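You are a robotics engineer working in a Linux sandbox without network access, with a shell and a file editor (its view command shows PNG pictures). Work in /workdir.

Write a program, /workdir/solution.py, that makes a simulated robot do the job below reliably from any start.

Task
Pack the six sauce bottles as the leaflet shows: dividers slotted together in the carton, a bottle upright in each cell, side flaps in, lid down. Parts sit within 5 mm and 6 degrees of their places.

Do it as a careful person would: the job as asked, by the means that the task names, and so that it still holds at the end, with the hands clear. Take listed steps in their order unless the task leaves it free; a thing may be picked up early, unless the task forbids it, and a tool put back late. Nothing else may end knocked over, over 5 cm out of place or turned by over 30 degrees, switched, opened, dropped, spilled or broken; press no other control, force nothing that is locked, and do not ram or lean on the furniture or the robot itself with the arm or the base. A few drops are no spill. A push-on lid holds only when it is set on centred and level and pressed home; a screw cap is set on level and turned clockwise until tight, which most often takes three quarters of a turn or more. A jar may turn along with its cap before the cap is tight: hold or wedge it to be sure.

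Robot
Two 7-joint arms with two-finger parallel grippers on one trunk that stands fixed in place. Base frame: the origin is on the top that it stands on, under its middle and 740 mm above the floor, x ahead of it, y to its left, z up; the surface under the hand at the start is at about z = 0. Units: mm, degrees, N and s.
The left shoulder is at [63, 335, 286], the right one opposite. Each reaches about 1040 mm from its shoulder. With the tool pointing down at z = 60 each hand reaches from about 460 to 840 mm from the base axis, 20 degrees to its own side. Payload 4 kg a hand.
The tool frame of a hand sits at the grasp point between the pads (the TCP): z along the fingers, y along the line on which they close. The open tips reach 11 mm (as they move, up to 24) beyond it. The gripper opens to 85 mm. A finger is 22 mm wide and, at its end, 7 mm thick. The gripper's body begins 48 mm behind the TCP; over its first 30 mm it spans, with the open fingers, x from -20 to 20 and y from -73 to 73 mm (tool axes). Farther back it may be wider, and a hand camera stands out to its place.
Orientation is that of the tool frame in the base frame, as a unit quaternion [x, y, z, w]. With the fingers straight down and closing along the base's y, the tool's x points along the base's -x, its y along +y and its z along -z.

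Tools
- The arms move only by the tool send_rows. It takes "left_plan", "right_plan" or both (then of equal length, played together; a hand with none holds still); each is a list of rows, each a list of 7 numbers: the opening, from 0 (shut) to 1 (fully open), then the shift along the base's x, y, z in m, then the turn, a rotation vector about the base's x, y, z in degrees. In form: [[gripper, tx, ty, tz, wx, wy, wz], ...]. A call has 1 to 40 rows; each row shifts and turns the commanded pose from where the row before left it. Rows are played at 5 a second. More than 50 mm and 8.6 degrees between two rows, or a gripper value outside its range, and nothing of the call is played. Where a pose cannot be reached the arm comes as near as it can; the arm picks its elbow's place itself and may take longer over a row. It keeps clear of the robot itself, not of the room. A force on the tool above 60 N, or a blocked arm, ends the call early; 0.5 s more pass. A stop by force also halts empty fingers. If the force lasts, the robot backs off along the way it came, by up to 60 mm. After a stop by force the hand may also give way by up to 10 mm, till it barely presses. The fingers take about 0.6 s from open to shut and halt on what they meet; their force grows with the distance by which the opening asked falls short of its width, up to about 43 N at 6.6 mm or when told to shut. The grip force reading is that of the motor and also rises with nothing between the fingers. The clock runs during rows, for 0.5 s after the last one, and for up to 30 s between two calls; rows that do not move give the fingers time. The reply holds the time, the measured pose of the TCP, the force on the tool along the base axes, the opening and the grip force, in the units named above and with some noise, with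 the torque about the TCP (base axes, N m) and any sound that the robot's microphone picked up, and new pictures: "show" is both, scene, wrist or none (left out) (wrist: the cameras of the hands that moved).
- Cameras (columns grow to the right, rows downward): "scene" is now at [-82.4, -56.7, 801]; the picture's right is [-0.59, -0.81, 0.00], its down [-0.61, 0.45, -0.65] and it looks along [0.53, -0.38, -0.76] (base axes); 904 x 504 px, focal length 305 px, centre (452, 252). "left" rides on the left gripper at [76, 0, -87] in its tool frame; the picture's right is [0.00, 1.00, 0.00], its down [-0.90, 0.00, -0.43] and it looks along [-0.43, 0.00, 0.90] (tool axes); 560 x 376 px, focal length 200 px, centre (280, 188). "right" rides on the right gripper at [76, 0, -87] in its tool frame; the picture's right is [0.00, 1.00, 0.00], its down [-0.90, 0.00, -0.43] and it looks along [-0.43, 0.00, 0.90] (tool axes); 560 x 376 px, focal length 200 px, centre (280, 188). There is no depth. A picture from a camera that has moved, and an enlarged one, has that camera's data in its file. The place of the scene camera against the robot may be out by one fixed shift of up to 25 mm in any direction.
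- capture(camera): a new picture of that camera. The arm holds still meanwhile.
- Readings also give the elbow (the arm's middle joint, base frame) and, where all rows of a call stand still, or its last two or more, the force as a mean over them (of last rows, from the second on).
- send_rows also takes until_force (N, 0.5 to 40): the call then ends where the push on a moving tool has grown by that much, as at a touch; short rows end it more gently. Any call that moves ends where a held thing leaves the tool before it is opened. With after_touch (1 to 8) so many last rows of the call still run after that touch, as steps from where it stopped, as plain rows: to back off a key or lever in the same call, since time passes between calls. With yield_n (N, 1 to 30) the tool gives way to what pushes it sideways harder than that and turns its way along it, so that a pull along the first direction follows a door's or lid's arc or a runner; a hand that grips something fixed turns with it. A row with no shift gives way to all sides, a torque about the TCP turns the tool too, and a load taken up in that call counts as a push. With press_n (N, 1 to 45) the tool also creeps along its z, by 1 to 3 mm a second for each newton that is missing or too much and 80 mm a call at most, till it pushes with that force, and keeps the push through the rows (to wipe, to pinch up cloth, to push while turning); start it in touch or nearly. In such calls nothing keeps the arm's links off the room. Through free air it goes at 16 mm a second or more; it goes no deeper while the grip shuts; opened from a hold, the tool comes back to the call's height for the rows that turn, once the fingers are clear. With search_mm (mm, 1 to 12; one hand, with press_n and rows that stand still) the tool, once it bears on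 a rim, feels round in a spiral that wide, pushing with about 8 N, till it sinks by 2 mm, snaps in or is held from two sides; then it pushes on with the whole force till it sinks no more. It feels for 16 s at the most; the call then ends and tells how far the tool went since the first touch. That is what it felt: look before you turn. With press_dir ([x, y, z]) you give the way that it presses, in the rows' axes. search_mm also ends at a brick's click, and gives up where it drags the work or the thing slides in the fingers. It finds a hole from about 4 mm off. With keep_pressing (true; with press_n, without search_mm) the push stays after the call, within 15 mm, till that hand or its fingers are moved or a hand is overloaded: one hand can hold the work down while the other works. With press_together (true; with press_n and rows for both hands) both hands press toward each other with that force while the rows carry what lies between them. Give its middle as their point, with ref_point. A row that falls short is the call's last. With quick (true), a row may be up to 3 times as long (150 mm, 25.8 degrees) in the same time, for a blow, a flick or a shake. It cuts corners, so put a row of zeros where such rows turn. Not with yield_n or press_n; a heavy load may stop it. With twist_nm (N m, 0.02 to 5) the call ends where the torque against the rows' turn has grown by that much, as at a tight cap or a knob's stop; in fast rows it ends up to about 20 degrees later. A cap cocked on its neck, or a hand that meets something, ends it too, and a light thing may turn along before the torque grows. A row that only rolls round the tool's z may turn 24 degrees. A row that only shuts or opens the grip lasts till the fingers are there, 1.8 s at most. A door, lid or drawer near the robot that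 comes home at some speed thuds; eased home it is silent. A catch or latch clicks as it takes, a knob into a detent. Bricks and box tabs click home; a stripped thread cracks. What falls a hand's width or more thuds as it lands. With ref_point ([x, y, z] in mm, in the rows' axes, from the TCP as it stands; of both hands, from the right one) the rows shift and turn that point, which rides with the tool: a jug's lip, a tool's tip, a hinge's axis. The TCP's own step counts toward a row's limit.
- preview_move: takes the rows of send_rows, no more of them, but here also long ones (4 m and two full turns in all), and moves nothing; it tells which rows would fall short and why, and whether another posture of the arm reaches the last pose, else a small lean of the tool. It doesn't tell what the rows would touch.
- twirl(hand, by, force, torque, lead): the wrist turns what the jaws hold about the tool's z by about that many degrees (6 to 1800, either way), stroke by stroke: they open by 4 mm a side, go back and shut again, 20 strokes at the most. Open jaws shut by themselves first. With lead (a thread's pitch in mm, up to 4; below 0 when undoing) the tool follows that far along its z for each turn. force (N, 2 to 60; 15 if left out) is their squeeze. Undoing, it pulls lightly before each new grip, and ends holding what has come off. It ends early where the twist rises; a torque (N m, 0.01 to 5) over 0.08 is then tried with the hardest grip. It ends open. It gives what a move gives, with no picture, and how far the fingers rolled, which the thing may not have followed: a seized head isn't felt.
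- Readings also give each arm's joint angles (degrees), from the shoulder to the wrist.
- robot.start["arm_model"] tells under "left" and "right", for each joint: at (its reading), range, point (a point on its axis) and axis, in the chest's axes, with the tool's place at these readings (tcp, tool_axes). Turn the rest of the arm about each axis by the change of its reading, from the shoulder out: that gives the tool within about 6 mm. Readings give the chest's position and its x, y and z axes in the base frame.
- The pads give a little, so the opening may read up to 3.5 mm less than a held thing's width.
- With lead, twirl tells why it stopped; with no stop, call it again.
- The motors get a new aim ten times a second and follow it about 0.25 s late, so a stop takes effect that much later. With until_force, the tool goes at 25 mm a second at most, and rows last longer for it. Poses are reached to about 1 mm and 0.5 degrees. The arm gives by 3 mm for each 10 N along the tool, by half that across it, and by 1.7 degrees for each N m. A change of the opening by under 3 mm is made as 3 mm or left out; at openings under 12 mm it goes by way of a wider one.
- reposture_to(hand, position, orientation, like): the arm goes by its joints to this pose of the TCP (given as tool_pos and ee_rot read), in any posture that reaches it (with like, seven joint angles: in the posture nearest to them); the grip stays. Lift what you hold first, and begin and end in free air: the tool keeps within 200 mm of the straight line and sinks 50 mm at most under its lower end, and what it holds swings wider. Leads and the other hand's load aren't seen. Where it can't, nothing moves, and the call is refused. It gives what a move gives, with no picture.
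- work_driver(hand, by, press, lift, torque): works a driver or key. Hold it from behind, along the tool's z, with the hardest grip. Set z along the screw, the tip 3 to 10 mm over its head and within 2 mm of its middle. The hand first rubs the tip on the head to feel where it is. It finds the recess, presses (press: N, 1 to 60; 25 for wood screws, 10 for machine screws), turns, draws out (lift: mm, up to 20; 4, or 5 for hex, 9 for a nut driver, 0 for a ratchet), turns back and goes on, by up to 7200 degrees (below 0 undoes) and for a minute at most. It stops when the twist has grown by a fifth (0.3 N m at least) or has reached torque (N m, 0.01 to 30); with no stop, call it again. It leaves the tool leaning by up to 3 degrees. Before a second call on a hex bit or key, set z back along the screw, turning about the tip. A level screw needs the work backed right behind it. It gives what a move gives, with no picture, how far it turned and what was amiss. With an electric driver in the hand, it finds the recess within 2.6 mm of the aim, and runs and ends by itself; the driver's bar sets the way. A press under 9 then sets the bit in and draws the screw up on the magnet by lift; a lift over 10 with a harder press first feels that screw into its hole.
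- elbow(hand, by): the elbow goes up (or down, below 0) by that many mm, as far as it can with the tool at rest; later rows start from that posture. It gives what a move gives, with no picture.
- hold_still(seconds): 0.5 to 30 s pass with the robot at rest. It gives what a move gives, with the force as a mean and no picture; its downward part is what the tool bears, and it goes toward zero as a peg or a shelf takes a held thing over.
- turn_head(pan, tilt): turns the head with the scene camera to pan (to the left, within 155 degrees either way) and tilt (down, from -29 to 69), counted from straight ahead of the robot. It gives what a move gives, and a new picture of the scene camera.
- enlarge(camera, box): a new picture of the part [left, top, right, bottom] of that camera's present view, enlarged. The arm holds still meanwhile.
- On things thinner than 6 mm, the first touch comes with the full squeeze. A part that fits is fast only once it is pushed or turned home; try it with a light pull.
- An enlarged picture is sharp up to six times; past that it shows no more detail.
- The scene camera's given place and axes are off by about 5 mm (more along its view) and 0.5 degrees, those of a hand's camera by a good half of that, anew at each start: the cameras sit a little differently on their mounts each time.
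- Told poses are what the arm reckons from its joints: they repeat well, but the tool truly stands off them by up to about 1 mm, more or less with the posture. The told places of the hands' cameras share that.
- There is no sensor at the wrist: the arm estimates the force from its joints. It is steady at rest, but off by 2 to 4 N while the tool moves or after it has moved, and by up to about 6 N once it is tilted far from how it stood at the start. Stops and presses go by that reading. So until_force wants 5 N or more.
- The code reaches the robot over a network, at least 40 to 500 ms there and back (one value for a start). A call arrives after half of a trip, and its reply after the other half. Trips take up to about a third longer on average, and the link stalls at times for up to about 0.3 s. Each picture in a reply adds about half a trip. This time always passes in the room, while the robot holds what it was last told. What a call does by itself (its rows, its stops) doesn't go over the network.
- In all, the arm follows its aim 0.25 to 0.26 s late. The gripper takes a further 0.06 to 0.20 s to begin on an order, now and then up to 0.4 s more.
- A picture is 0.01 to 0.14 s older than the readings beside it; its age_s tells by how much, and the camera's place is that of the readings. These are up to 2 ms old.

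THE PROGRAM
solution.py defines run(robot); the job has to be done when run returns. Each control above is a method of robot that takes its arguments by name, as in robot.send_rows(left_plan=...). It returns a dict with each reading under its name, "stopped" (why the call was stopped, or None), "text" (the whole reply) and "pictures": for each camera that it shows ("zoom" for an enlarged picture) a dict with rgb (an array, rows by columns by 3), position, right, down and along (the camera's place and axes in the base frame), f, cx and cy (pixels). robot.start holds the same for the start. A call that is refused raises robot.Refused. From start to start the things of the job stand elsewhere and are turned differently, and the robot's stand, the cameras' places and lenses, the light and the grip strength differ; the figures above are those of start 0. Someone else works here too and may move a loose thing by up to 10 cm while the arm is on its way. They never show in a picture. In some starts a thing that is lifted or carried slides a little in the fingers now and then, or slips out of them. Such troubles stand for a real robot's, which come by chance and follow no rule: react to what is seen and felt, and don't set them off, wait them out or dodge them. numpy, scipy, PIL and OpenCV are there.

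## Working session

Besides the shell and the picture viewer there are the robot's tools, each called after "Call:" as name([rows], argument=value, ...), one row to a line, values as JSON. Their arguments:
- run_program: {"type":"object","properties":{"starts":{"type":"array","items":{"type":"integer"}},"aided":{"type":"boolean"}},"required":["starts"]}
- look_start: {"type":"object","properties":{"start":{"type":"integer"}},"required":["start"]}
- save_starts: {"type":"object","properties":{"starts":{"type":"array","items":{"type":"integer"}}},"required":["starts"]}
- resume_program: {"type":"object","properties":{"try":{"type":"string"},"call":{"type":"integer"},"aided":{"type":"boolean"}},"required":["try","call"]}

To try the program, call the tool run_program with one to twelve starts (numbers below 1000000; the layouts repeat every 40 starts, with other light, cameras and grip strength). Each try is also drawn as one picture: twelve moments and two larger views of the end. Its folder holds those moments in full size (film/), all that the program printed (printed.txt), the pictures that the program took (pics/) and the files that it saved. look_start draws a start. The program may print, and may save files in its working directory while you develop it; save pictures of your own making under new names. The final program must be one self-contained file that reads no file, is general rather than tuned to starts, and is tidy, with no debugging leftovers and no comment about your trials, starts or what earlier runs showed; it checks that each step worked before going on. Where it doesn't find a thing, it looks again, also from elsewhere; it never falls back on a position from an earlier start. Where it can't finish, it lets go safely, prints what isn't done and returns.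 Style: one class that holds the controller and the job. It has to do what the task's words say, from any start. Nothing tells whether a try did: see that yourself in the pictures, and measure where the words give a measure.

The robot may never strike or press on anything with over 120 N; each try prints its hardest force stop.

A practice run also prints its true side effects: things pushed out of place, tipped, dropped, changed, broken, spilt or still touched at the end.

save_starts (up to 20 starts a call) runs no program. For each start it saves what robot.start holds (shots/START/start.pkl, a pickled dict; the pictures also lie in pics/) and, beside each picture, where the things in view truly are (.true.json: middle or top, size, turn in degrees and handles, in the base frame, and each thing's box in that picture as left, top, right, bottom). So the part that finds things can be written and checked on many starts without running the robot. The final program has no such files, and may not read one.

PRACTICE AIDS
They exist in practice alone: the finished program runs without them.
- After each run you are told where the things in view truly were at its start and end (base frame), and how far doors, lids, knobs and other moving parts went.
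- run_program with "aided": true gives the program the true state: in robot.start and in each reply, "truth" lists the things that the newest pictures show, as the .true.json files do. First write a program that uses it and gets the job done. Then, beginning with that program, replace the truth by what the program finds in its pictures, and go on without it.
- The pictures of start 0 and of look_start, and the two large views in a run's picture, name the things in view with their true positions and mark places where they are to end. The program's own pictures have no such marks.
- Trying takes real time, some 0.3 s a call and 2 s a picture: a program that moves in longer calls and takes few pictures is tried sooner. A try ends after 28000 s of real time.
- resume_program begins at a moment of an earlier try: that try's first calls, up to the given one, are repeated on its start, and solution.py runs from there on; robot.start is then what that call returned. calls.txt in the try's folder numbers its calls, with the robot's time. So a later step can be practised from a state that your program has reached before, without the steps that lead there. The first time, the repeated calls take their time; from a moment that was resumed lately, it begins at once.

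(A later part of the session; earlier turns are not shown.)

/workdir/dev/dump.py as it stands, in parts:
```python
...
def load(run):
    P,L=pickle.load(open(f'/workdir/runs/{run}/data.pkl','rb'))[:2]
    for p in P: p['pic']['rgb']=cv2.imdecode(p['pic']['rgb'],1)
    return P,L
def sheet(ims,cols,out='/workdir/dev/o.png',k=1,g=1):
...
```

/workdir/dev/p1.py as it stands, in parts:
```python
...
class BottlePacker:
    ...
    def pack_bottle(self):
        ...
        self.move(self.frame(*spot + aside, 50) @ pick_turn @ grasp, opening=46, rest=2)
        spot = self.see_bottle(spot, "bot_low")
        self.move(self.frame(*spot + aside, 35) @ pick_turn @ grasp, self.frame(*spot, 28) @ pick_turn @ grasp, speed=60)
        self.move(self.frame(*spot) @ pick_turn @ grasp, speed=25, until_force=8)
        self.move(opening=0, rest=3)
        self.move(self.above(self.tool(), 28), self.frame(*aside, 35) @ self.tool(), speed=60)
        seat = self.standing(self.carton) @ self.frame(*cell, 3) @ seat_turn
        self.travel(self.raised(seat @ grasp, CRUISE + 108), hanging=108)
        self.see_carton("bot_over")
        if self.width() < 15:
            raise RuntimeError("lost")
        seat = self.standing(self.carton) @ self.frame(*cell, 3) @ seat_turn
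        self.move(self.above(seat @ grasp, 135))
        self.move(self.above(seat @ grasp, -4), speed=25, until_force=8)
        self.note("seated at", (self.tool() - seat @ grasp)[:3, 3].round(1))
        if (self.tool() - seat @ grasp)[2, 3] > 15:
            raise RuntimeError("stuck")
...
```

Call:
run_program(starts=[0,1,2,3,5,6,7,8,9,16,19,66], aided=true)

```text
start 0: the program ran to its end; ended at 460 s after 227 calls; force stops 0; side effects: none; picture: runs/021_start0/film.png
truly, at the start (base frame, mm): bottle carton middle [350.0, -521.0, 57.0], turned 84.0 degrees; long divider middle [378.0, -753.0, 50.0], turned -151.0 degrees; short divider middle [356.0, -713.0, 50.0], turned -151.0 degrees; short divider middle [334.0, -674.0, 50.0], turned -151.0 degrees; sauce bottle middle [506.0, -402.0, 52.0], turned -105.0 degrees; sauce bottle middle [458.0, -301.0, 52.0], turned 161.0 degrees; sauce bottle middle [363.0, -368.0, 52.0], turned -24.0 degrees; sauce bottle middle [147.0, -417.0, 52.0], turned 158.0 degrees; sauce bottle middle [505.0, -559.0, 52.0], turned -124.0 degrees; sauce bottle middle [453.0, -231.0, 52.0], turned 1.0 degrees; bottle carton lid middle [271.0, -512.0, 169.0], turned to 112.0 degrees (shut 0.0, open 170.0); bottle carton first side flap middle [339.0, -618.0, 132.0], turned to 118.0 degrees (shut 0.0, open 170.0); leaflet middle [98.0, -732.0, 133.0], turned 105.0 degrees; orange t-shirt middle [340.0, 86.0, 28.0], its own corners (two of the hem, then the upper outer ends) [[403.0, 68.0, 2.0], [374.0, 155.0, 2.0], [344.0, 182.0, 1.0], [384.0, 4.0, 1.0]], the middle of its top edge [240.0, 107.0, 2.0], 20% lying open; bottle carton second side flap middle [361.0, -424.0, 132.0], turned to 118.0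 degrees (shut 0.0, open 170.0); divider rest middle [356.0, -713.0, 12.0], turned 119.0 degrees
truly, at the end (base frame, mm): bottle carton middle [344.0, -521.0, 57.0], turned 84.0 degrees; short divider middle [340.0, -549.0, 45.0], turned -6.0 degrees; sauce bottle middle [320.0, -459.0, 55.0], turned 144.0 degrees; sauce bottle middle [377.0, -466.0, 55.0], turned 95.0 degrees; sauce bottle middle [367.0, -581.0, 55.0], turned 135.0 degrees; sauce bottle middle [313.0, -518.0, 55.0], turned -163.0 degrees; sauce bottle middle [307.0, -575.0, 55.0], turned -145.0 degrees; sauce bottle middle [371.0, -525.0, 55.0], turned -20.0 degrees; bottle carton lid middle [338.0, -520.0, 142.0], turned to 27.1 degrees (shut 0.0, open 170.0); bottle carton second side flap middle [351.0, -457.0, 113.0], turned to 2.5 degrees (shut 0.0, open 170.0); bottle carton first side flap middle [337.0, -585.0, 113.0], turned to 2.5 degrees (shut 0.0, open 170.0)
truly, parts that move: bottle carton lid turns from 0 (shut) to 170 (open) degrees: 112 at the start, -0 to 112.2 on the way, 27.1 at the end; bottle carton first side flap turns from 0 (shut) to 170 (open) degrees: 118 at the start, -0 to 118 on the way, 2.5 at the end; bottle carton second side flap turns from 0 (shut) to 170 (open) degrees: 118 at the start, 0.2 to 118 on the way, 2.5 at the end

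start 1: the program crashed; ended at 29 s after 11 calls; force stops 0; side effects: none; picture: runs/021_start1/film.png
truly, at the start (base frame, mm): bottle carton middle [331.0, -538.0, 57.0], turned 69.0 degrees; long divider middle [382.0, -814.0, 50.0], turned 176.0 degrees; short divider middle [385.0, -769.0, 50.0], turned 176.0 degrees; short divider middle [389.0, -724.0, 50.0], turned 176.0 degrees; sauce bottle middle [516.0, -466.0, 52.0], turned 151.0 degrees; sauce bottle middle [493.0, -296.0, 52.0], turned 61.0 degrees; sauce bottle middle [213.0, -148.0, 52.0], turned -172.0 degrees; sauce bottle middle [475.0, -188.0, 52.0], turned -112.0 degrees; sauce bottle middle [340.0, -331.0, 52.0], turned 166.0 degrees; bottle carton lid middle [256.0, -510.0, 169.0], turned to 112.0 degrees (shut 0.0, open 170.0); bottle carton second side flap middle [366.0, -447.0, 132.0], turned to 118.0 degrees (shut 0.0, open 170.0); bottle carton first side flap middle [297.0, -630.0, 132.0], turned to 118.0 degrees (shut 0.0, open 170.0); orange t-shirt middle [340.0, 86.0, 28.0], its own corners (two of the hem, then the upper outer ends) [[403.0, 68.0, 2.0], [374.0, 155.0, 2.0], [344.0, 182.0, 1.0], [384.0, 4.0, 1.0]], the middle of its top edge [240.0, 107.0, 2.0], 20% lying open
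truly, at the end (base frame, mm): bottle carton middle [331.0, -538.0, 57.0], turned 69.0 degrees; long divider middle [382.0, -814.0, 50.0], turned 176.0 degrees; short divider middle [385.0, -769.0, 50.0], turned 176.0 degrees; short divider middle [389.0, -724.0, 50.0], turned 176.0 degrees; sauce bottle middle [516.0, -466.0, 52.0], turned 151.0 degrees; sauce bottle middle [493.0, -296.0, 52.0], turned 61.0 degrees; sauce bottle middle [194.0, -582.0, 52.0], turned -8.0 degrees; sauce bottle middle [213.0, -148.0, 52.0], turned -172.0 degrees; sauce bottle middle [475.0, -188.0, 52.0], turned -112.0 degrees; sauce bottle middle [340.0, -331.0, 52.0], turned 166.0 degrees; bottle carton lid middle [256.0, -510.0, 169.0], turned to 112.0 degrees (shut 0.0, open 170.0); bottle carton first side flap middle [297.0, -630.0, 132.0], turned to 118.0 degrees (shut 0.0, open 170.0); bottle carton second side flap middle [366.0, -447.0, 132.0], turned to 118.0 degrees (shut 0.0, open 170.0)
truly, parts that move: bottle carton lid turns from 0 (shut) to 170 (open) degrees: 112 at the start, 112 to 112 on the way, 112 at the end; bottle carton second side flap turns from 0 (shut) to 170 (open) degrees: 118 at the start, 118 to 118 on the way, 118 at the end; bottle carton first side flap turns from 0 (shut) to 170 (open) degrees: 118 at the start, 118 to 118 on the way, 118 at the end
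Traceback (most recent call last):
  File "solution.py", line 499, in run
    try: a.run()
         ~~~~~^^
  File "solution.py", line 249, in run
    self.survey()
    ~~~~~~~~~~~^^
  File "solution.py", line 266, in survey
    self.find_all()
    ~~~~~~~~~~~~~^^
  File "solution.py", line 486, in find_all
    s.carton=s.true_carton(); s.rest=s.true_rest(); s.bottles=list(s.allb); s.note('found',s.carton.round(1),s.rest,len(s.bottles))
                                     ~~~~~~~~~~~^^
  File "solution.py", line 484, in true_rest
    t=s.T['divider rest'][0]; return np.array([*t['centre'][:2],t['yaw']+90])
      ~~~^^^^^^^^^^^^^^^^
KeyError: 'divider rest'

start 2: the program ran to its end; ended at 465 s after 226 calls; force stops 0; side effects: none; picture: runs/021_start2/film.png
truly, at the start (base frame, mm): bottle carton middle [309.0, -532.0, 57.0], turned 79.0 degrees; long divider middle [227.0, -778.0, 50.0], turned 172.0 degrees; short divider middle [234.0, -733.0, 50.0], turned 172.0 degrees; short divider middle [240.0, -688.0, 50.0], turned 172.0 degrees; sauce bottle middle [428.0, -362.0, 52.0], turned -29.0 degrees; sauce bottle middle [358.0, -175.0, 52.0], turned 59.0 degrees; sauce bottle middle [494.0, -270.0, 52.0], turned -58.0 degrees; sauce bottle middle [159.0, -273.0, 52.0], turned 34.0 degrees; sauce bottle middle [329.0, -347.0, 52.0], turned -178.0 degrees; sauce bottle middle [240.0, -266.0, 52.0], turned 149.0 degrees; leaflet middle [22.0, -629.0, 133.0], turned 92.0 degrees; bottle carton lid middle [230.0, -516.0, 169.0], turned to 112.0 degrees (shut 0.0, open 170.0); bottle carton first side flap middle [290.0, -627.0, 132.0], turned to 118.0 degrees (shut 0.0, open 170.0); divider rest middle [234.0, -733.0, 12.0],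 turned 82.0 degrees; bottle carton second side flap middle [328.0, -436.0, 132.0], turned to 118.0 degrees (shut 0.0, open 170.0); orange t-shirt middle [290.0, 136.0, 28.0], its own corners (two of the hem, then the upper outer ends) [[353.0, 118.0, 2.0], [324.0, 205.0, 2.0], [294.0, 232.0, 1.0], [334.0, 54.0, 1.0]], the middle of its top edge [190.0, 157.0, 2.0], 20% lying open
truly, at the end (base frame, mm): bottle carton middle [321.0, -533.0, 57.0], turned 79.0 degrees; short divider middle [315.0, -562.0, 45.0], turned 169.0 degrees; short divider middle [327.0, -504.0, 45.0], turned -11.0 degrees; sauce bottle middle [304.0, -468.0, 55.0], turned -160.0 degrees; sauce bottle middle [349.0, -537.0, 55.0], turned 18.0 degrees; sauce bottle middle [280.0, -584.0, 55.0], turned 36.0 degrees; sauce bottle middle [359.0, -483.0, 55.0], turned 111.0 degrees; sauce bottle middle [337.0, -595.0, 55.0], turned -118.0 degrees; bottle carton lid middle [314.0, -531.0, 142.0], turned to 27.1 degrees (shut 0.0, open 170.0); bottle carton second side flap middle [334.0, -469.0, 113.0], turned to 2.5 degrees (shut 0.0, open 170.0); bottle carton first side flap middle [308.0, -596.0, 113.0], turned to 2.5 degrees (shut 0.0, open 170.0)
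truly, parts that move: bottle carton lid turns from 0 (shut) to 170 (open) degrees: 112 at the start, -0 to 112.2 on the way, 27.1 at the end; bottle carton first side flap turns from 0 (shut) to 170 (open) degrees: 118 at the start, 0 to 118.1 on the way, 2.5 at the end; bottle carton second side flap turns from 0 (shut) to 170 (open) degrees: 118 at the start, 0.2 to 118 on the way, 2.5 at the end

start 3: the program ran to its end; ended at 486 s after 226 calls; force stops 0; side effects: none; picture: runs/021_start3/film.png
truly, at the start (base frame, mm): bottle carton middle [232.0, -500.0, 57.0], turned 93.0 degrees; long divider middle [303.0, -739.0, 50.0], turned 168.0 degrees; short divider middle [312.0, -695.0, 50.0], turned 168.0 degrees; short divider middle [321.0, -651.0, 50.0], turned 168.0 degrees; sauce bottle middle [345.0, -245.0, 52.0], turned -122.0 degrees; sauce bottle middle [88.0, -432.0, 52.0], turned -44.0 degrees; sauce bottle middle [244.0, -301.0, 52.0], turned 163.0 degrees; sauce bottle middle [250.0, -176.0, 52.0], turned 37.0 degrees; sauce bottle middle [369.0, -393.0, 52.0], turned -94.0 degrees; sauce bottle middle [-49.0, -330.0, 52.0], turned 67.0 degrees; bottle carton first side flap middle [237.0, -598.0, 132.0], turned to 118.0 degrees (shut 0.0, open 170.0); bottle carton lid middle [152.0, -505.0, 169.0], turned to 112.0 degrees (shut 0.0, open 170.0); leaflet middle [-4.0, -733.0, 133.0], turned 96.0 degrees; bottle carton second side flap middle [226.0, -403.0, 132.0], turned to 118.0 degrees (shut 0.0, open 170.0); divider rest middle [312.0, -695.0, 12.0], turned 78.0 degrees
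truly, at the end (base frame, mm): bottle carton middle [241.0, -500.0, 57.0], turned 93.0 degrees; long divider middle [240.0, -499.0, 45.0], turned 93.0 degrees; sauce bottle middle [210.0, -443.0, 55.0], turned 136.0 degrees; sauce bottle middle [273.0, -557.0, 55.0], turned -89.0 degrees; sauce bottle middle [269.0, -499.0, 55.0], turned -6.0 degrees; sauce bottle middle [215.0, -559.0, 55.0], turned -75.0 degrees; sauce bottle middle [267.0, -443.0, 55.0], turned 100.0 degrees; bottle carton lid middle [234.0, -500.0, 142.0], turned to 27.1 degrees (shut 0.0, open 170.0); bottle carton second side flap middle [237.0, -435.0, 113.0], turned to 2.5 degrees (shut 0.0, open 170.0); bottle carton first side flap middle [244.0, -564.0, 113.0], turned to 2.5 degrees (shut 0.0, open 170.0)
truly, parts that move: bottle carton first side flap turns from 0 (shut) to 170 (open) degrees: 118 at the start, 0.5 to 118 on the way, 2.5 at the end; bottle carton lid turns from 0 (shut) to 170 (open) degrees: 112 at the start, -0 to 112.2 on the way, 27.1 at the end; bottle carton second side flap turns from 0 (shut) to 170 (open) degrees: 118 at the start, 0.5 to 118 on the way, 2.5 at the end

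start 5: the program ran to its end; ended at 141 s after 73 calls; force stops 0; side effects: divider is still touched; picture: runs/021_start5/film.png
truly, at the start (base frame, mm): bottle carton middle [456.0, -476.0, 57.0], turned 179.0 degrees; long divider middle [365.0, -757.0, 50.0], turned 156.0 degrees; short divider middle [383.0, -715.0, 50.0], turned 156.0 degrees; short divider middle [401.0, -674.0, 50.0], turned 156.0 degrees; sauce bottle middle [471.0, -240.0, 52.0], turned 80.0 degrees; sauce bottle middle [499.0, -356.0, 52.0], turned 82.0 degrees; sauce bottle middle [357.0, -301.0, 52.0], turned -147.0 degrees; sauce bottle middle [280.0, -422.0, 52.0], turned 173.0 degrees; sauce bottle middle [377.0, -223.0, 52.0], turned 4.0 degrees; sauce bottle middle [283.0, -78.0, 52.0], turned -23.0 degrees; leaflet middle [93.0, -681.0, 133.0], turned 77.0 degrees; bottle carton second side flap middle [358.0, -474.0, 132.0], turned to 118.0 degrees (shut 0.0, open 170.0); bottle carton lid middle [454.0, -556.0, 169.0], turned to 112.0 degrees (shut 0.0, open 170.0); divider rest middle [383.0, -715.0, 12.0], turned 66.0 degrees; orange t-shirt middle [340.0, 186.0, 28.0], its own corners (two of the hem, then the upper outer ends) [[403.0, 168.0, 2.0], [374.0, 255.0, 2.0], [344.0, 282.0, 1.0], [384.0, 104.0, 1.0]], the middle of its top edge [240.0, 207.0, 2.0], 20% lying open
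truly, at the end (base frame, mm): bottle carton middle [457.0, -478.0, 57.0], turned 178.0 degrees; long divider middle [457.0, -478.0, 45.0], turned 179.0 degrees; short divider middle [487.0, -479.0, 45.0], turned -92.0 degrees; short divider middle [429.0, -478.0, 82.0], turned -91.0 degrees; sauce bottle middle [471.0, -240.0, 52.0], turned 80.0 degrees; sauce bottle middle [499.0, -356.0, 52.0], turned 82.0 degrees; sauce bottle middle [357.0, -301.0, 52.0], turned -147.0 degrees; sauce bottle middle [280.0, -422.0, 52.0], turned 173.0 degrees; sauce bottle middle [377.0, -223.0, 52.0], turned 4.0 degrees; sauce bottle middle [283.0, -78.0, 52.0], turned -23.0 degrees; bottle carton second side flap middle [359.0, -475.0, 132.0], turned to 118.0 degrees (shut 0.0, open 170.0); bottle carton lid middle [455.0, -558.0, 169.0], turned to 112.0 degrees (shut 0.0, open 170.0); bottle carton first side flap middle [554.0, -481.0, 132.0], turned to 118.0 degrees (shut 0.0, open 170.0); divider rest middle [383.0, -716.0, 12.0], turned 66.0 degrees; leaflet middle [93.0, -681.0, 133.0], turned 77.0 degrees
truly, parts that move: bottle carton second side flap turns from 0 (shut) to 170 (open) degrees: 118 at the start, 118 to 118 on the way, 118 at the end; bottle carton lid turns from 0 (shut) to 170 (open) degrees: 112 at the start, 112 to 112 on the way, 112 at the end; bottle carton first side flap turns from 0 (shut) to 170 (open) degrees: 118 at the start, 118 to 118 on the way, 118 at the end
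ERR stuck

start 6: the program ran to its end; ended at 309 s after 164 calls; force stops 0; side effects: sauce is still touched; picture: runs/021_start6/film.png
truly, at the start (base frame, mm): bottle carton middle [388.0, -383.0, 57.0], turned -100.0 degrees; long divider middle [430.0, -637.0, 50.0], turned 149.0 degrees; short divider middle [453.0, -599.0, 50.0], turned 149.0 degrees; short divider middle [476.0, -560.0, 50.0], turned 149.0 degrees; sauce bottle middle [438.0, -219.0, 52.0], turned 153.0 degrees; sauce bottle middle [170.0, -269.0, 52.0], turned 145.0 degrees; sauce bottle middle [520.0, -301.0, 52.0], turned 138.0 degrees; sauce bottle middle [345.0, -174.0, 52.0], turned -17.0 degrees; sauce bottle middle [291.0, -578.0, 52.0], turned -110.0 degrees; sauce bottle middle [277.0, -73.0, 52.0], turned -73.0 degrees; bottle carton lid middle [467.0, -397.0, 169.0], turned to 112.0 degrees (shut 0.0, open 170.0); bottle carton second side flap middle [371.0, -479.0, 132.0], turned to 118.0 degrees (shut 0.0, open 170.0); bottle carton first side flap middle [405.0, -287.0, 132.0], turned to 118.0 degrees (shut 0.0, open 170.0); divider rest middle [453.0, -599.0, 12.0], turned 59.0 degrees; orange t-shirt middle [340.0, 186.0, 28.0], its own corners (two of the hem, then the upper outer ends) [[403.0, 168.0, 2.0], [374.0, 255.0, 2.0], [344.0, 282.0, 1.0], [384.0, 104.0, 1.0]], the middle of its top edge [240.0, 207.0, 2.0], 20% lying open
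truly, at the end (base frame, mm): bottle carton middle [384.0, -382.0, 57.0], turned -99.0 degrees; sauce bottle middle [422.0, -327.0, 55.0], turned -66.0 degrees; sauce bottle middle [403.0, -442.0, 169.0], turned -156.0 degrees; sauce bottle middle [364.0, -320.0, 55.0], turned 4.0 degrees; sauce bottle middle [345.0, -433.0, 55.0], turned 173.0 degrees; bottle carton lid middle [384.0, -382.0, 116.0], turned to 0.1 degrees (shut 0.0, open 170.0); bottle carton second side flap middle [366.0, -489.0, 117.0], turned to 170.0 degrees (shut 0.0, open 170.0); bottle carton first side flap middle [402.0, -274.0, 117.0], turned to 170.0 degrees (shut 0.0, open 170.0); divider rest middle [453.0, -598.0, 12.0], turned 59.0 degrees; leaflet middle [104.0, -650.0, 133.0], turned 101.0 degrees
truly, parts that move: bottle carton lid turns from 0 (shut) to 170 (open) degrees: 112 at the start, 0.1 to 112.1 on the way, 0.1 at the end; bottle carton second side flap turns from 0 (shut) to 170 (open) degrees: 118 at the start, 118 to 170 on the way, 170 at the end; bottle carton first side flap turns from 0 (shut) to 170 (open) degrees: 118 at the start, 118 to 170 on the way, 170 at the end
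ERR stuck

start 7: the program ran to its end; ended at 470 s after 227 calls; force stops 0; side effects: none; picture: runs/021_start7/film.png
truly, at the start (base frame, mm): bottle carton middle [470.0, -491.0, 57.0], turned 28.0 degrees; long divider middle [294.0, -705.0, 50.0], turned 178.0 degrees; short divider middle [296.0, -660.0, 50.0], turned 178.0 degrees; short divider middle [298.0, -616.0, 50.0], turned 178.0 degrees; sauce bottle middle [547.0, -214.0, 52.0], turned -117.0 degrees; sauce bottle middle [370.0, -344.0, 52.0], turned -167.0 degrees; sauce bottle middle [542.0, -135.0, 52.0], turned -120.0 degrees; sauce bottle middle [255.0, -317.0, 52.0], turned 79.0 degrees; sauce bottle middle [242.0, -468.0, 52.0], turned -174.0 degrees; sauce bottle middle [434.0, -67.0, 52.0], turned -151.0 degrees; leaflet middle [34.0, -632.0, 133.0], turned 85.0 degrees; bottle carton first side flap middle [384.0, -537.0, 132.0], turned to 118.0 degrees (shut 0.0, open 170.0); divider rest middle [296.0, -660.0, 12.0], turned 88.0 degrees; orange t-shirt middle [340.0, 186.0, 28.0], its own corners (two of the hem, then the upper outer ends) [[403.0, 168.0, 2.0], [374.0, 255.0, 2.0], [344.0, 282.0, 1.0], [384.0, 104.0, 1.0]], the middle of its top edge [240.0, 207.0, 2.0], 20% lying open; bottle carton lid middle [432.0, -421.0, 169.0], turned to 112.0 degrees (shut 0.0, open 170.0)
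truly, at the end (base frame, mm): bottle carton middle [474.0, -498.0, 57.0], turned 28.0 degrees; sauce bottle middle [410.0, -499.0, 55.0], turned 137.0 degrees; sauce bottle middle [538.0, -497.0, 55.0], turned -109.0 degrees; sauce bottle middle [512.0, -445.0, 55.0], turned -166.0 degrees; sauce bottle middle [489.0, -522.0, 55.0], turned 117.0 degrees; bottle carton lid middle [471.0, -493.0, 142.0], turned to 27.1 degrees (shut 0.0, open 170.0); bottle carton first side flap middle [418.0, -529.0, 113.0], turned to 2.5 degrees (shut 0.0, open 170.0)
truly, parts that move: bottle carton first side flap turns from 0 (shut) to 170 (open) degrees: 118 at the start, 0.5 to 118 on the way, 2.5 at the end; bottle carton lid turns from 0 (shut) to 170 (open) degrees: 112 at the start, -0 to 112.2 on the way, 27.1 at the end; bottle carton second side flap turns from 0 (shut) to 170 (open) degrees: 118 at the start, 0.5 to 118 on the way, 2.5 at the end

start 8: the program ran to its end; ended at 115 s after 54 calls; force stops 0; side effects: divider is still touched; picture: runs/021_start8/film.png
truly, at the start (base frame, mm): bottle carton middle [341.0, -450.0, 57.0], turned 21.0 degrees; long divider middle [320.0, -784.0, 50.0], turned 160.0 degrees; short divider middle [336.0, -742.0, 50.0], turned 160.0 degrees; short divider middle [351.0, -699.0, 50.0], turned 160.0 degrees; sauce bottle middle [514.0, -502.0, 52.0], turned 80.0 degrees; sauce bottle middle [422.0, -269.0, 52.0], turned 84.0 degrees; sauce bottle middle [427.0, -193.0, 52.0], turned -129.0 degrees; sauce bottle middle [341.0, -184.0, 52.0], turned 0.0 degrees; sauce bottle middle [544.0, -331.0, 52.0], turned -72.0 degrees; sauce bottle middle [170.0, -327.0, 52.0], turned -166.0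 degrees; bottle carton lid middle [312.0, -376.0, 169.0], turned to 112.0 degrees (shut 0.0, open 170.0); bottle carton first side flap middle [250.0, -486.0, 132.0], turned to 118.0 degrees (shut 0.0, open 170.0); bottle carton second side flap middle [431.0, -415.0, 132.0], turned to 118.0 degrees (shut 0.0, open 170.0); orange t-shirt middle [340.0, 86.0, 28.0], its own corners (two of the hem, then the upper outer ends) [[403.0, 68.0, 2.0], [374.0, 155.0, 2.0], [344.0, 182.0, 1.0], [384.0, 4.0, 1.0]], the middle of its top edge [240.0, 107.0, 2.0], 20% lying open; divider rest middle [336.0, -742.0, 12.0], turned 70.0 degrees; leaflet middle [65.0, -712.0, 133.0], turned 103.0 degrees
truly, at the end (base frame, mm): bottle carton middle [338.0, -451.0, 57.0], turned 20.0 degrees; long divider middle [339.0, -451.0, 45.0], turned -160.0 degrees; short divider middle [313.0, -460.0, 84.0], turned 112.0 degrees; short divider middle [351.0, -700.0, 50.0], turned 160.0 degrees; sauce bottle middle [514.0, -502.0, 52.0], turned 80.0 degrees; sauce bottle middle [422.0, -269.0, 52.0], turned 84.0 degrees; sauce bottle middle [427.0, -193.0, 52.0], turned -129.0 degrees; sauce bottle middle [341.0, -184.0, 52.0], turned 0.0 degrees; sauce bottle middle [544.0, -331.0, 52.0], turned -72.0 degrees; sauce bottle middle [170.0, -327.0, 52.0], turned -166.0 degrees; bottle carton first side flap middle [247.0, -485.0, 132.0], turned to 118.0 degrees (shut 0.0, open 170.0); bottle carton lid middle [311.0, -376.0, 169.0], turned to 112.0 degrees (shut 0.0, open 170.0); bottle carton second side flap middle [430.0, -418.0, 132.0], turned to 118.0 degrees (shut 0.0, open 170.0); divider rest middle [336.0, -742.0, 12.0], turned 70.0 degrees; leaflet middle [65.0, -712.0, 133.0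], turned 103.0 degrees
truly, parts that move: bottle carton lid turns from 0 (shut) to 170 (open) degrees: 112 at the start, 112 to 112 on the way, 112 at the end; bottle carton first side flap turns from 0 (shut) to 170 (open) degrees: 118 at the start, 118 to 118 on the way, 118 at the end; bottle carton second side flap turns from 0 (shut) to 170 (open) degrees: 118 at the start, 118 to 118 on the way, 118 at the end
ERR stuck

start 9: the program ran to its end; ended at 471 s after 229 calls; force stops 0; side effects: none; picture: runs/021_start9/film.png
truly, at the start (base frame, mm): bottle carton middle [225.0, 70.0, 57.0], turned -11.0 degrees; long divider middle [290.0, -432.0, 50.0], turned -144.0 degrees; short divider middle [264.0, -396.0, 50.0], turned -144.0 degrees; short divider middle [237.0, -360.0, 50.0], turned -144.0 degrees; sauce bottle middle [292.0, -124.0, 52.0], turned -19.0 degrees; sauce bottle middle [319.0, 248.0, 52.0], turned -5.0 degrees; sauce bottle middle [278.0, -223.0, 52.0], turned -15.0 degrees; sauce bottle middle [142.0, -74.0, 52.0], turned 129.0 degrees; sauce bottle middle [161.0, -209.0, 52.0], turned -86.0 degrees; sauce bottle middle [70.0, 192.0, 52.0], turned -13.0 degrees; bottle carton second side flap middle [321.0, 52.0, 132.0], turned to 118.0 degrees (shut 0.0, open 170.0); bottle carton lid middle [240.0, 149.0, 169.0], turned to 112.0 degrees (shut 0.0, open 170.0); divider rest middle [264.0, -396.0, 12.0], turned 126.0 degrees; bottle carton first side flap middle [129.0, 88.0, 132.0], turned to 118.0 degrees (shut 0.0, open 170.0)
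truly, at the end (base frame, mm): bottle carton middle [224.0, 61.0, 57.0], turned -11.0 degrees; long divider middle [224.0, 61.0, 45.0], turned 169.0 degrees; short divider middle [195.0, 67.0, 45.0], turned 79.0 degrees; short divider middle [252.0, 56.0, 45.0], turned 79.0 degrees; sauce bottle middle [287.0, 79.0, 55.0], turned -165.0 degrees; sauce bottle middle [173.0, 101.0, 55.0], turned -30.0 degrees; sauce bottle middle [276.0, 22.0, 55.0], turned -26.0 degrees; sauce bottle middle [217.0, 34.0, 55.0], turned 133.0 degrees; sauce bottle middle [230.0, 90.0, 55.0], turned 157.0 degrees; sauce bottle middle [162.0, 45.0, 55.0], turned 155.0 degrees
truly, parts that move: bottle carton second side flap turns from 0 (shut) to 170 (open) degrees: 118 at the start, 0.3 to 118 on the way, 2.5 at the end; bottle carton lid turns from 0 (shut) to 170 (open) degrees: 112 at the start, -0 to 112.2 on the way, 27 at the end; bottle carton first side flap turns from 0 (shut) to 170 (open) degrees: 118 at the start, 0 to 118 on the way, 2.5 at the end

start 16: the program ran to its end; ended at 119 s after 55 calls; force stops 0; side effects: divider is still touched; picture: runs/021_start16/film.png
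truly, at the start (base frame, mm): bottle carton middle [447.0, -572.0, 57.0], turned -110.0 degrees; long divider middle [474.0, -808.0, 50.0], turned 179.0 degrees; short divider middle [474.0, -763.0, 50.0], turned 179.0 degrees; short divider middle [474.0, -718.0, 50.0], turned 179.0 degrees; sauce bottle middle [339.0, -407.0, 52.0], turned 151.0 degrees; sauce bottle middle [388.0, -211.0, 52.0], turned -66.0 degrees; sauce bottle middle [537.0, -352.0, 52.0], turned 126.0 degrees; sauce bottle middle [297.0, -291.0, 52.0], turned 145.0 degrees; sauce bottle middle [166.0, -327.0, 52.0], turned -167.0 degrees; sauce bottle middle [431.0, -396.0, 52.0], turned 157.0 degrees; bottle carton lid middle [523.0, -599.0, 169.0], turned to 112.0 degrees (shut 0.0, open 170.0); bottle carton second side flap middle [415.0, -663.0, 132.0], turned to 118.0 degrees (shut 0.0, open 170.0); bottle carton first side flap middle [480.0, -480.0, 132.0], turned to 118.0 degrees (shut 0.0, open 170.0); divider rest middle [474.0, -763.0, 12.0], turned 89.0 degrees; orange t-shirt middle [340.0, 86.0, 28.0], its own corners (two of the hem, then the upper outer ends) [[403.0, 68.0, 2.0], [374.0, 155.0, 2.0], [344.0, 182.0, 1.0], [384.0, 4.0, 1.0]], the middle of its top edge [240.0, 107.0, 2.0], 20% lying open; leaflet middle [94.0, -674.0, 133.0], turned 99.0 degrees
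truly, at the end (base frame, mm): bottle carton middle [430.0, -541.0, 57.0], turned -110.0 degrees; long divider middle [430.0, -541.0, 45.0], turned 70.0 degrees; short divider middle [440.0, -514.0, 82.0], turned 161.0 degrees; sauce bottle middle [339.0, -407.0, 52.0], turned 151.0 degrees; sauce bottle middle [388.0, -211.0, 52.0], turned -66.0 degrees; sauce bottle middle [537.0, -352.0, 52.0], turned 126.0 degrees; sauce bottle middle [297.0, -291.0, 52.0], turned 145.0 degrees; sauce bottle middle [166.0, -327.0, 52.0], turned -167.0 degrees; sauce bottle middle [431.0, -396.0, 52.0], turned 157.0 degrees; bottle carton first side flap middle [463.0, -449.0, 132.0], turned to 118.0 degrees (shut 0.0, open 170.0); bottle carton lid middle [505.0, -568.0, 169.0], turned to 112.2 degrees (shut 0.0, open 170.0); bottle carton second side flap middle [397.0, -633.0, 132.0], turned to 118.0 degrees (shut 0.0, open 170.0); leaflet middle [94.0, -674.0, 133.0], turned 99.0 degrees
truly, parts that move: bottle carton lid turns from 0 (shut) to 170 (open) degrees: 112 at the start, 112 to 112.2 on the way, 112.2 at the end; bottle carton second side flap turns from 0 (shut) to 170 (open) degrees: 118 at the start, 118 to 118 on the way, 118 at the end; bottle carton first side flap turns from 0 (shut) to 170 (open) degrees: 118 at the start, 118 to 118 on the way, 118 at the end
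ERR stuck

start 19: the program ran to its end; ended at 384 s after 154 calls; force stops 0; side effects: sauce is still touched; picture: runs/021_start19/film.png
truly, at the start (base frame, mm): bottle carton middle [205.0, -195.0, 57.0], turned -72.0 degrees; long divider middle [254.0, -454.0, 50.0], turned -153.0 degrees; short divider middle [233.0, -414.0, 50.0], turned -153.0 degrees; short divider middle [213.0, -374.0, 50.0], turned -153.0 degrees; sauce bottle middle [274.0, 67.0, 52.0], turned 124.0 degrees; sauce bottle middle [409.0, 5.0, 52.0], turned 150.0 degrees; sauce bottle middle [80.0, 182.0, 52.0], turned -112.0 degrees; sauce bottle middle [286.0, 168.0, 52.0], turned 111.0 degrees; sauce bottle middle [372.0, -186.0, 52.0], turned -10.0 degrees; sauce bottle middle [158.0, 37.0, 52.0], turned -120.0 degrees; bottle carton lid middle [281.0, -171.0, 169.0], turned to 112.0 degrees (shut 0.0, open 170.0); bottle carton second side flap middle [235.0, -288.0, 132.0], turned to 118.0 degrees (shut 0.0, open 170.0); divider rest middle [233.0, -414.0, 12.0], turned 117.0 degrees; bottle carton first side flap middle [176.0, -103.0, 132.0], turned to 118.0 degrees (shut 0.0, open 170.0)
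truly, at the end (base frame, mm): bottle carton middle [221.0, -164.0, 57.0], turned -73.0 degrees; long divider middle [222.0, -165.0, 45.0], turned -73.0 degrees; short divider middle [214.0, -137.0, 45.0], turned -163.0 degrees; short divider middle [230.0, -192.0, 45.0], turned -163.0 degrees; sauce bottle middle [249.0, -156.0, 55.0], turned -99.0 degrees; sauce bottle middle [409.0, 5.0, 52.0], turned 150.0 degrees; sauce bottle middle [179.0, -118.0, 55.0], turned -66.0 degrees; sauce bottle middle [210.0, -228.0, 55.0], turned 174.0 degrees; sauce bottle middle [263.0, -112.0, 171.0], turned -107.0 degrees; sauce bottle middle [193.0, -172.0, 55.0], turned -103.0 degrees; bottle carton lid middle [331.0, -130.0, 125.0], turned to 170.0 degrees (shut 0.0, open 170.0); bottle carton first side flap middle [193.0, -71.0, 132.0], turned to 118.0 degrees (shut 0.0, open 170.0); bottle carton second side flap middle [250.0, -257.0, 132.0], turned to 118.0 degrees (shut 0.0, open 170.0); divider rest middle [233.0, -414.0, 12.0], turned 117.0 degrees
truly, parts that move: bottle carton lid turns from 0 (shut) to 170 (open) degrees: 112 at the start, 111.6 to 170 on the way, 170 at the end; bottle carton second side flap turns from 0 (shut) to 170 (open) degrees: 118 at the start, 118 to 118 on the way, 118 at the end; bottle carton first side flap turns from 0 (shut) to 170 (open) degrees: 118 at the start, 118 to 118 on the way, 118 at the end
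ERR stuck

start 66: the program ran to its end; ended at 146 s after 55 calls; force stops 0; side effects: divider is still touched; picture: runs/021_start66/film.png
truly, at the start (base frame, mm): bottle carton middle [209.0, -50.0, 57.0], turned 99.0 degrees; long divider middle [227.0, -292.0, 50.0], turned 151.0 degrees; short divider middle [249.0, -253.0, 50.0], turned 151.0 degrees; short divider middle [270.0, -214.0, 50.0], turned 151.0 degrees; sauce bottle middle [224.0, 150.0, 52.0], turned -101.0 degrees; sauce bottle middle [180.0, 279.0, 52.0], turned -73.0 degrees; sauce bottle middle [93.0, 55.0, 52.0], turned 13.0 degrees; sauce bottle middle [304.0, 192.0, 52.0], turned 175.0 degrees; sauce bottle middle [75.0, -75.0, 52.0], turned 18.0 degrees; sauce bottle middle [-51.0, 125.0, 52.0], turned 28.0 degrees; bottle carton first side flap middle [224.0, -146.0, 132.0], turned to 118.0 degrees (shut 0.0, open 170.0); bottle carton second side flap middle [194.0, 46.0, 132.0], turned to 118.0 degrees (shut 0.0, open 170.0); bottle carton lid middle [130.0, -62.0, 169.0], turned to 112.0 degrees (shut 0.0, open 170.0); divider rest middle [249.0, -253.0, 12.0], turned 61.0 degrees
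truly, at the end (base frame, mm): bottle carton middle [244.0, -49.0, 57.0], turned 99.0 degrees; long divider middle [244.0, -49.0, 45.0], turned 99.0 degrees; short divider middle [248.0, -78.0, 82.0], turned -171.0 degrees; short divider middle [270.0, -213.0, 50.0], turned 151.0 degrees; sauce bottle middle [224.0, 150.0, 52.0], turned -101.0 degrees; sauce bottle middle [180.0, 279.0, 52.0], turned -73.0 degrees; sauce bottle middle [93.0, 55.0, 52.0], turned 13.0 degrees; sauce bottle middle [304.0, 192.0, 52.0], turned 175.0 degrees; sauce bottle middle [75.0, -75.0, 52.0], turned 18.0 degrees; sauce bottle middle [-51.0, 125.0, 52.0], turned 28.0 degrees; bottle carton first side flap middle [259.0, -145.0, 132.0], turned to 118.0 degrees (shut 0.0, open 170.0); bottle carton lid middle [165.0, -61.0, 169.0], turned to 112.3 degrees (shut 0.0, open 170.0); bottle carton second side flap middle [229.0, 47.0, 132.0], turned to 118.0 degrees (shut 0.0, open 170.0); divider rest middle [249.0, -253.0, 12.0], turned 61.0 degrees
truly, parts that move: bottle carton first side flap turns from 0 (shut) to 170 (open) degrees: 118 at the start, 118 to 118 on the way, 118 at the end; bottle carton second side flap turns from 0 (shut) to 170 (open) degrees: 118 at the start, 118 to 118 on the way, 118 at the end; bottle carton lid turns from 0 (shut) to 170 (open) degrees: 112 at the start, 112 to 112.3 on the way, 112.3 at the end
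ERR stuck
```

```bash
cd /workdir; for s in 5 6 8 16 19 66; do echo == $s; tail -5 runs/021_start$s/log.txt | cut -c1-200; done; echo; grep -h "moved" runs/021_start*/log.txt | grep -v "flap_after\|lid_after" | awk -F'|' '{print $1}' | grep -v "bot_after" | cut -c1-90 | head -40; grep -h '!!' runs/021_start*/log.txt | grep -v "thud\|held thing" | cut -c1-220
```

```text
== 5
36 76.0 divider 1 7.8 [0, 20] | [457.0, -477.0] 178.0 0 [118.0, 112.0, 118.0] q3 12.5 rt 84
52 106.2 seated at [ 0.7  0.5 -0.1] | [457.0, -477.0] 178.0 0 [118.0, 112.0, 118.0] q3 -4.9 rt 124
55 110.0 divider 2 7.8 [0, 20] | [457.0, -477.0] 178.0 0 [118.0, 112.0, 118.0] q3 -7.0 rt 130
70 136.1 div_in carton moved [-0.6 -1.1 -0.1  0.   0.   0. ] | [457.0, -478.0] 178.0 0 [118.0, 112.0, 118.0] q3 -1.8 rt 161
71 139.9 seated at [ 0.3 -0.3 36.5] | [457.0, -478.0] 178.0 0 [118.0, 112.0, 118.0] q3 -2.0 rt 166
== 6
146 276.2 seated at [ 0.6  0.6 -0.3] | [384.0, -382.0] -100.0 0 [118.0, 112.1, 118.0] q3 134.0 rt 320
149 279.9 bottle [ 520. -301.] 2.7 right (58, 29) -28 | [384.0, -382.0] -99.0 0 [118.7, 112.1, 118.0] q3 128.1 rt 326
  !! call 159 303.8 send_rows None None REACH [566.9, -274.8, 288.4] [175.4, -52.6, 122.7, 51.8, 53.9, 117.6, 26.4]
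  !! call 162 308.9 send_rows stopped in row 6 (right hand): the force on the tool changed by as much as was asked; the commanded pose now lies on the row's line, as far along as the tool got thud  [3
162 308.9 seated at [  0.2   1.3 113.3] | [384.0, -382.0] -99.0 0 [170.0, 0.1, 170.0] q3 78.4 rt 357
== 8
17 43.9 divider 0 5.8 [0, 0] | [341.0, -450.0] 21.0 0 [118.0, 112.0, 118.0] q3 23.0 rt 39
33 76.6 seated at [-0.2 -0.6  0. ] | [341.0, -450.0] 22.0 0 [118.0, 112.0, 118.0] q3 30.2 rt 81
36 82.7 divider 1 8.1 [0, 20] | [341.0, -450.0] 22.0 0 [118.0, 112.0, 118.0] q3 37.3 rt 94
51 109.6 div_in carton moved [ 0.  -2.9 -0.1  0.   0.   0. ] | [341.0, -453.0] 22.0 0 [118.0, 112.0, 118.0] q3 62.9 rt 126
52 113.6 seated at [-0.8 -0.2 41.1] | [338.0, -451.0] 20.0 0 [118.0, 112.0, 118.0] q3 56.7 rt 132
== 16
33 68.4 seated at [0.4 0.4 0.1] | [448.0, -572.0] -110.0 0 [118.0, 112.0, 118.0] q3 28.0 rt 72
33 68.4 shift [-18.          31.17691454] | [448.0, -572.0] -110.0 0 [118.0, 112.0, 118.0] q3 28.0 rt 90
37 90.3 div_after carton moved [-17.9  30.3   0.3   0.1   0.    0. ] | [430.0, -541.0] -110.0 0 [118.0, 112.1, 118.0] q3 35.2 rt 123
37 90.3 divider 1 8.3 [0, -30] | [430.0, -541.0] -110.0 0 [118.0, 112.1, 118.0] q3 35.2 rt 124
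53 118.0 seated at [ 0.2 -0.3 36.1] | [430.0, -541.0] -110.0 0 [118.0, 112.2, 118.0] q3 10.5 rt 157
== 19
136 339.9 seated at [-0.6 -0.2 -1. ] | [221.0, -164.0] -73.0 0 [118.0, 112.3, 118.0] q3 -0.7 rt 484
139 343.4 bottle [ 372. -186.] -0.7 left (-58, 29) -28 | [221.0, -164.0] -73.0 0 [118.0, 112.3, 118.0] q3 -2.1 rt 489
  !! call 149 375.0 send_rows None None REACH [299.5, -129.6, 338.4] [46.3, 49.4, -23.4, 33.5, -3.6, 117.7, -50.5]
  !! call 151 376.5 send_rows None None REACH [297.5, -129.7, 336.2] [46.7, 49.3, -23.6, 34.1, -2.9, 117.3, -48.4]
152 382.5 seated at [ 34.9 -11.1 116.6] | [221.0, -164.0] -73.0 0 [118.0, 170.0, 118.0] q3 -28.9 rt 527
== 66
33 75.7 seated at [-0.1  0.6  2.7] | [208.0, -50.0] 99.0 0 [118.0, 112.0, 118.0] q3 -119.3 rt 81
33 75.7 shift [36.  0.] | [208.0, -50.0] 99.0 0 [118.0, 112.0, 118.0] q3 -119.3 rt 116
37 112.1 div_after carton moved [34.6  1.   0.3  0.3  0.   0. ] | [244.0, -49.0] 99.0 0 [118.0, 112.3, 118.0] q3 -85.3 rt 163
37 112.1 divider 1 7.6 [-8, 20] | [244.0, -49.0] 99.0 0 [118.0, 112.3, 118.0] q3 -85.3 rt 164
53 144.6 seated at [ 1.  -0.1 36.4] | [244.0, -49.0] 99.0 0 [118.0, 112.3, 118.0] q3 -93.8 rt 201

32 60.5 div_in carton moved [ 0.4  1.1 -0.2  0.   0.   0. ] 
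37 90.3 div_after carton moved [-17.9  30.3   0.3   0.1   0.    0. ] 
38 117.8 div_after carton moved [18.4 31.6  0.3  0.2  0.   0. ] 
70 136.1 div_in carton moved [-0.6 -1.1 -0.1  0.   0.   0. ] 
37 112.1 div_after carton moved [34.6  1.   0.3  0.3  0.   0. ] 
51 109.6 div_in carton moved [ 0.  -2.9 -0.1  0.   0.   0. ] 
  !! call 149 375.0 send_rows None None REACH [299.5, -129.6, 338.4] [46.3, 49.4, -23.4, 33.5, -3.6, 117.7, -50.5]
  !! call 151 376.5 send_rows None None REACH [297.5, -129.7, 336.2] [46.7, 49.3, -23.6, 34.1, -2.9, 117.3, -48.4]
  !! call 110 204.5 send_rows None None REACH [278.2, -72.9, 124.7] [175.2, -50.6, 95.1, 123.7, 57.5, 65.6, -65.1]
  !! call 159 303.8 send_rows None None REACH [566.9, -274.8, 288.4] [175.4, -52.6, 122.7, 51.8, 53.9, 117.6, 26.4]
```

```bash
cd /workdir; cat > dev/slide.py <<'E'
import sys,pickle,glob,numpy as np
from scipy.spatial.transform import Rotation as R
for d in sys.argv[1:]:
    L=pickle.load(open(d+'/data.pkl','rb'))[1]; out=[]; ref=None; mx=0;tl=0
    for name,k,r in L:
        if 'right_tool_pos' not in r: continue
        held=False
        for h in ('right','left'):
            if r[h+'_gripper_force']>15 and r[h+'_width']>1.5:
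                p=np.array(r[h+'_tool_pos']); Q=R.from_quat(r[h+'_ee_rot'])
                c=[t for t in r['truth'] if ('divider' in t['name'] and 'rest' not in t['name'] if r[h+'_width']<10 else t['name']=='sauce bottle')]
                if not c: held=True; continue
                t=min(c,key=lambda t:np.linalg.norm(t['centre']-p+[0,0,50])); rel=Q.inv().apply(t['centre']-p); held=True
                if np.linalg.norm(rel)>90: continue
                if ref is None: ref=rel; mx=0; tl=0
                mx=max(mx,np.linalg.norm(rel-ref)); tl=max(tl,t['tilt']); F=r[h+'_gripper_force']
        if not held and ref is not None: out.append('%.1f/%d'%(mx,tl)); ref=None
    print(d,F,*out)
E
python3 dev/slide.py runs/02[01]_start*
```

```text
runs/020_start10 29.9 1.3/0 1.4/0 1.1/0 1.2/1 0.7/0 1.0/1 0.7/0 1.2/1 0.9/0
runs/020_start26 40.9 1.1/0 4.2/5 1.4/0 1.2/1 7.2/9 0.7/0 0.7/1 0.8/1 0.9/0
runs/020_start31 35.5 0.8/1 0.7/0 1.1/0 0.6/0 1.0/0 0.9/1 1.2/0 0.6/1 1.2/1
runs/021_start0 42.6 0.7/0 0.7/0 1.5/0 1.1/1 0.9/1 1.2/0 0.7/1 0.9/0 0.8/0
runs/021_start1 42.6
runs/021_start16 27.2 1.1/1
runs/021_start19 22.3 1.0/0 1.6/0 1.3/0 1.5/1 1.8/0 1.1/1 1.5/1
runs/021_start2 34.2 1.0/0 1.3/0 0.7/1 0.8/0 1.0/0 0.6/1 0.7/1 0.8/1 0.8/1
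runs/021_start3 43.3 1.6/0 1.1/0 0.9/0 0.7/1 1.1/0 1.1/1 0.8/0 0.6/1 0.8/1
runs/021_start5 20.8 0.9/0 1.6/0
runs/021_start6 29.0 5.0/0 1.5/0 1.0/1 1.7/1 0.9/0 0.8/1 4.2/1 1.8/1
runs/021_start66 35.2 3.6/0
runs/021_start7 38.5 0.9/0 0.9/0 0.9/0 0.8/1 0.8/0 1.0/0 0.8/1 0.8/1 0.6/1
runs/021_start8 16.2 1.0/0
runs/021_start9 30.8 7.6/0 1.2/0 0.6/0 0.9/1 0.8/1 0.6/0 0.8/1 6.0/0 0.7/1
```

```bash
cd /workdir; cat > dev/slide2.py <<'E'
import sys,pickle,glob,numpy as np
from scipy.spatial.transform import Rotation as R
for d in sys.argv[1:]:
    L=pickle.load(open(d+'/data.pkl','rb'))[1]; ref=None; print(d)
    for n,(name,k,r) in enumerate(L):
        if 'right_tool_pos' not in r: continue
        h='right'
        if r[h+'_gripper_force']>15 and r[h+'_width']>1.5:
                p=np.array(r[h+'_tool_pos']); Q=R.from_quat(r[h+'_ee_rot'])
                c=[t for t in r['truth'] if ('divider' in t['name'] and 'rest' not in t['name'] if r[h+'_width']<10 else t['name']=='sauce bottle')]
                if not c: continue
                t=min(c,key=lambda t:np.linalg.norm(t['centre']-p+[0,0,50])); rel=Q.inv().apply(t['centre']-p)
                if np.linalg.norm(rel)>90: continue
                if ref is not None and np.linalg.norm(rel-ref[0])>2.2: print(n,t['name'],ref[0].round(1),'->',rel.round(1),'tilt',t['tilt'],'t',ref[1],r['t'],'z',ref[2],p[2],'w',r[h+'_width'],r['stopped'],r.get('heard'))
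                ref=rel,r['t'],p[2]
        else: ref=None
E
python3 dev/slide2.py runs/021_start{6,66,9} runs/020_start26
```

```text
runs/021_start6
28 long divider [ 0.4 -0.6 42.1] -> [ 0.2 -0.6 46.7] tilt 0 t 56.7 58.4 z 339.1 246.7 w 2.6 None None
128 sauce bottle [-0.4 -0.5 57.9] -> [-0.7 -0.2 61.4] tilt 1 t 233.4 236.6 z 144.9 357.4 w 26.1 None None
131 sauce bottle [-0.3 -0.  61.5] -> [-1.1  0.3 58.5] tilt 0 t 238.0 244.4 z 247.5 113.5 w 26.1 stopped in row 28 (right hand): the force on the tool changed by as much as was asked; the commanded pose now lies on the row's line, as far along as the tool got None
runs/021_start66
31 long divider [-9.7 -1.  40.8] -> [-10.6  -1.3  43.3] tilt 0 t 67.8 70.1 z 207.9 178.6 w 2.8 None None
runs/021_start9
26 long divider [ 0.2  1.  42.6] -> [ 0.3  0.3 49.3] tilt 0 t 55.6 61.2 z 127.6 339.3 w 2.9 None None
143 sauce bottle [20.  -0.1 52.2] -> [22.5 -0.4 57. ] tilt 0 t 280.4 284.0 z 143.5 356.9 w 26.0 None None
runs/020_start26
45 short divider [-16.8   0.   44.1] -> [-14.6  -0.4  47.6] tilt 3 t 113.8 117.5 z 126.4 340.1 w 2.8 None None
96 sauce bottle [15.2 -0.  54.8] -> [16.6  0.2 57.9] tilt 0 t 193.8 198.4 z 143.7 359.1 w 26.0 None None
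98 sauce bottle [16.6  0.2 57.9] -> [10.3  0.1 59.5] tilt 9 t 198.4 199.7 z 359.1 246.4 w 26.0 None None
```

```bash
cd /workdir; python3 - <<'E'
import sys; sys.path.insert(0,'dev')
from dump import *
ims=[]
for run,kinds in (('021_start9',[('bot_over',0),('bot_over',1),('bot_over',4),('bot_low',0),('bot_low',4),('bot_after',5)]),('020_start10',[('bot_over',2),('div_in',0),('div_low',1)]),('021_start6',[('div_in',0),('div_in',1),('div_in',2),('survey',2)])):
    P,L=load(run)
    for k,n in kinds:
        c=[p for p in P if p['kind']==k]
        if len(c)>n:
            im=c[n]['pic']['rgb'].copy(); cv2.putText(im,f"{run} {k} {n}",(5,15),0,.5,(255,255,0)); ims.append(im)
sheet(ims,3,g=.8)
E
```

```text
(no output)
```

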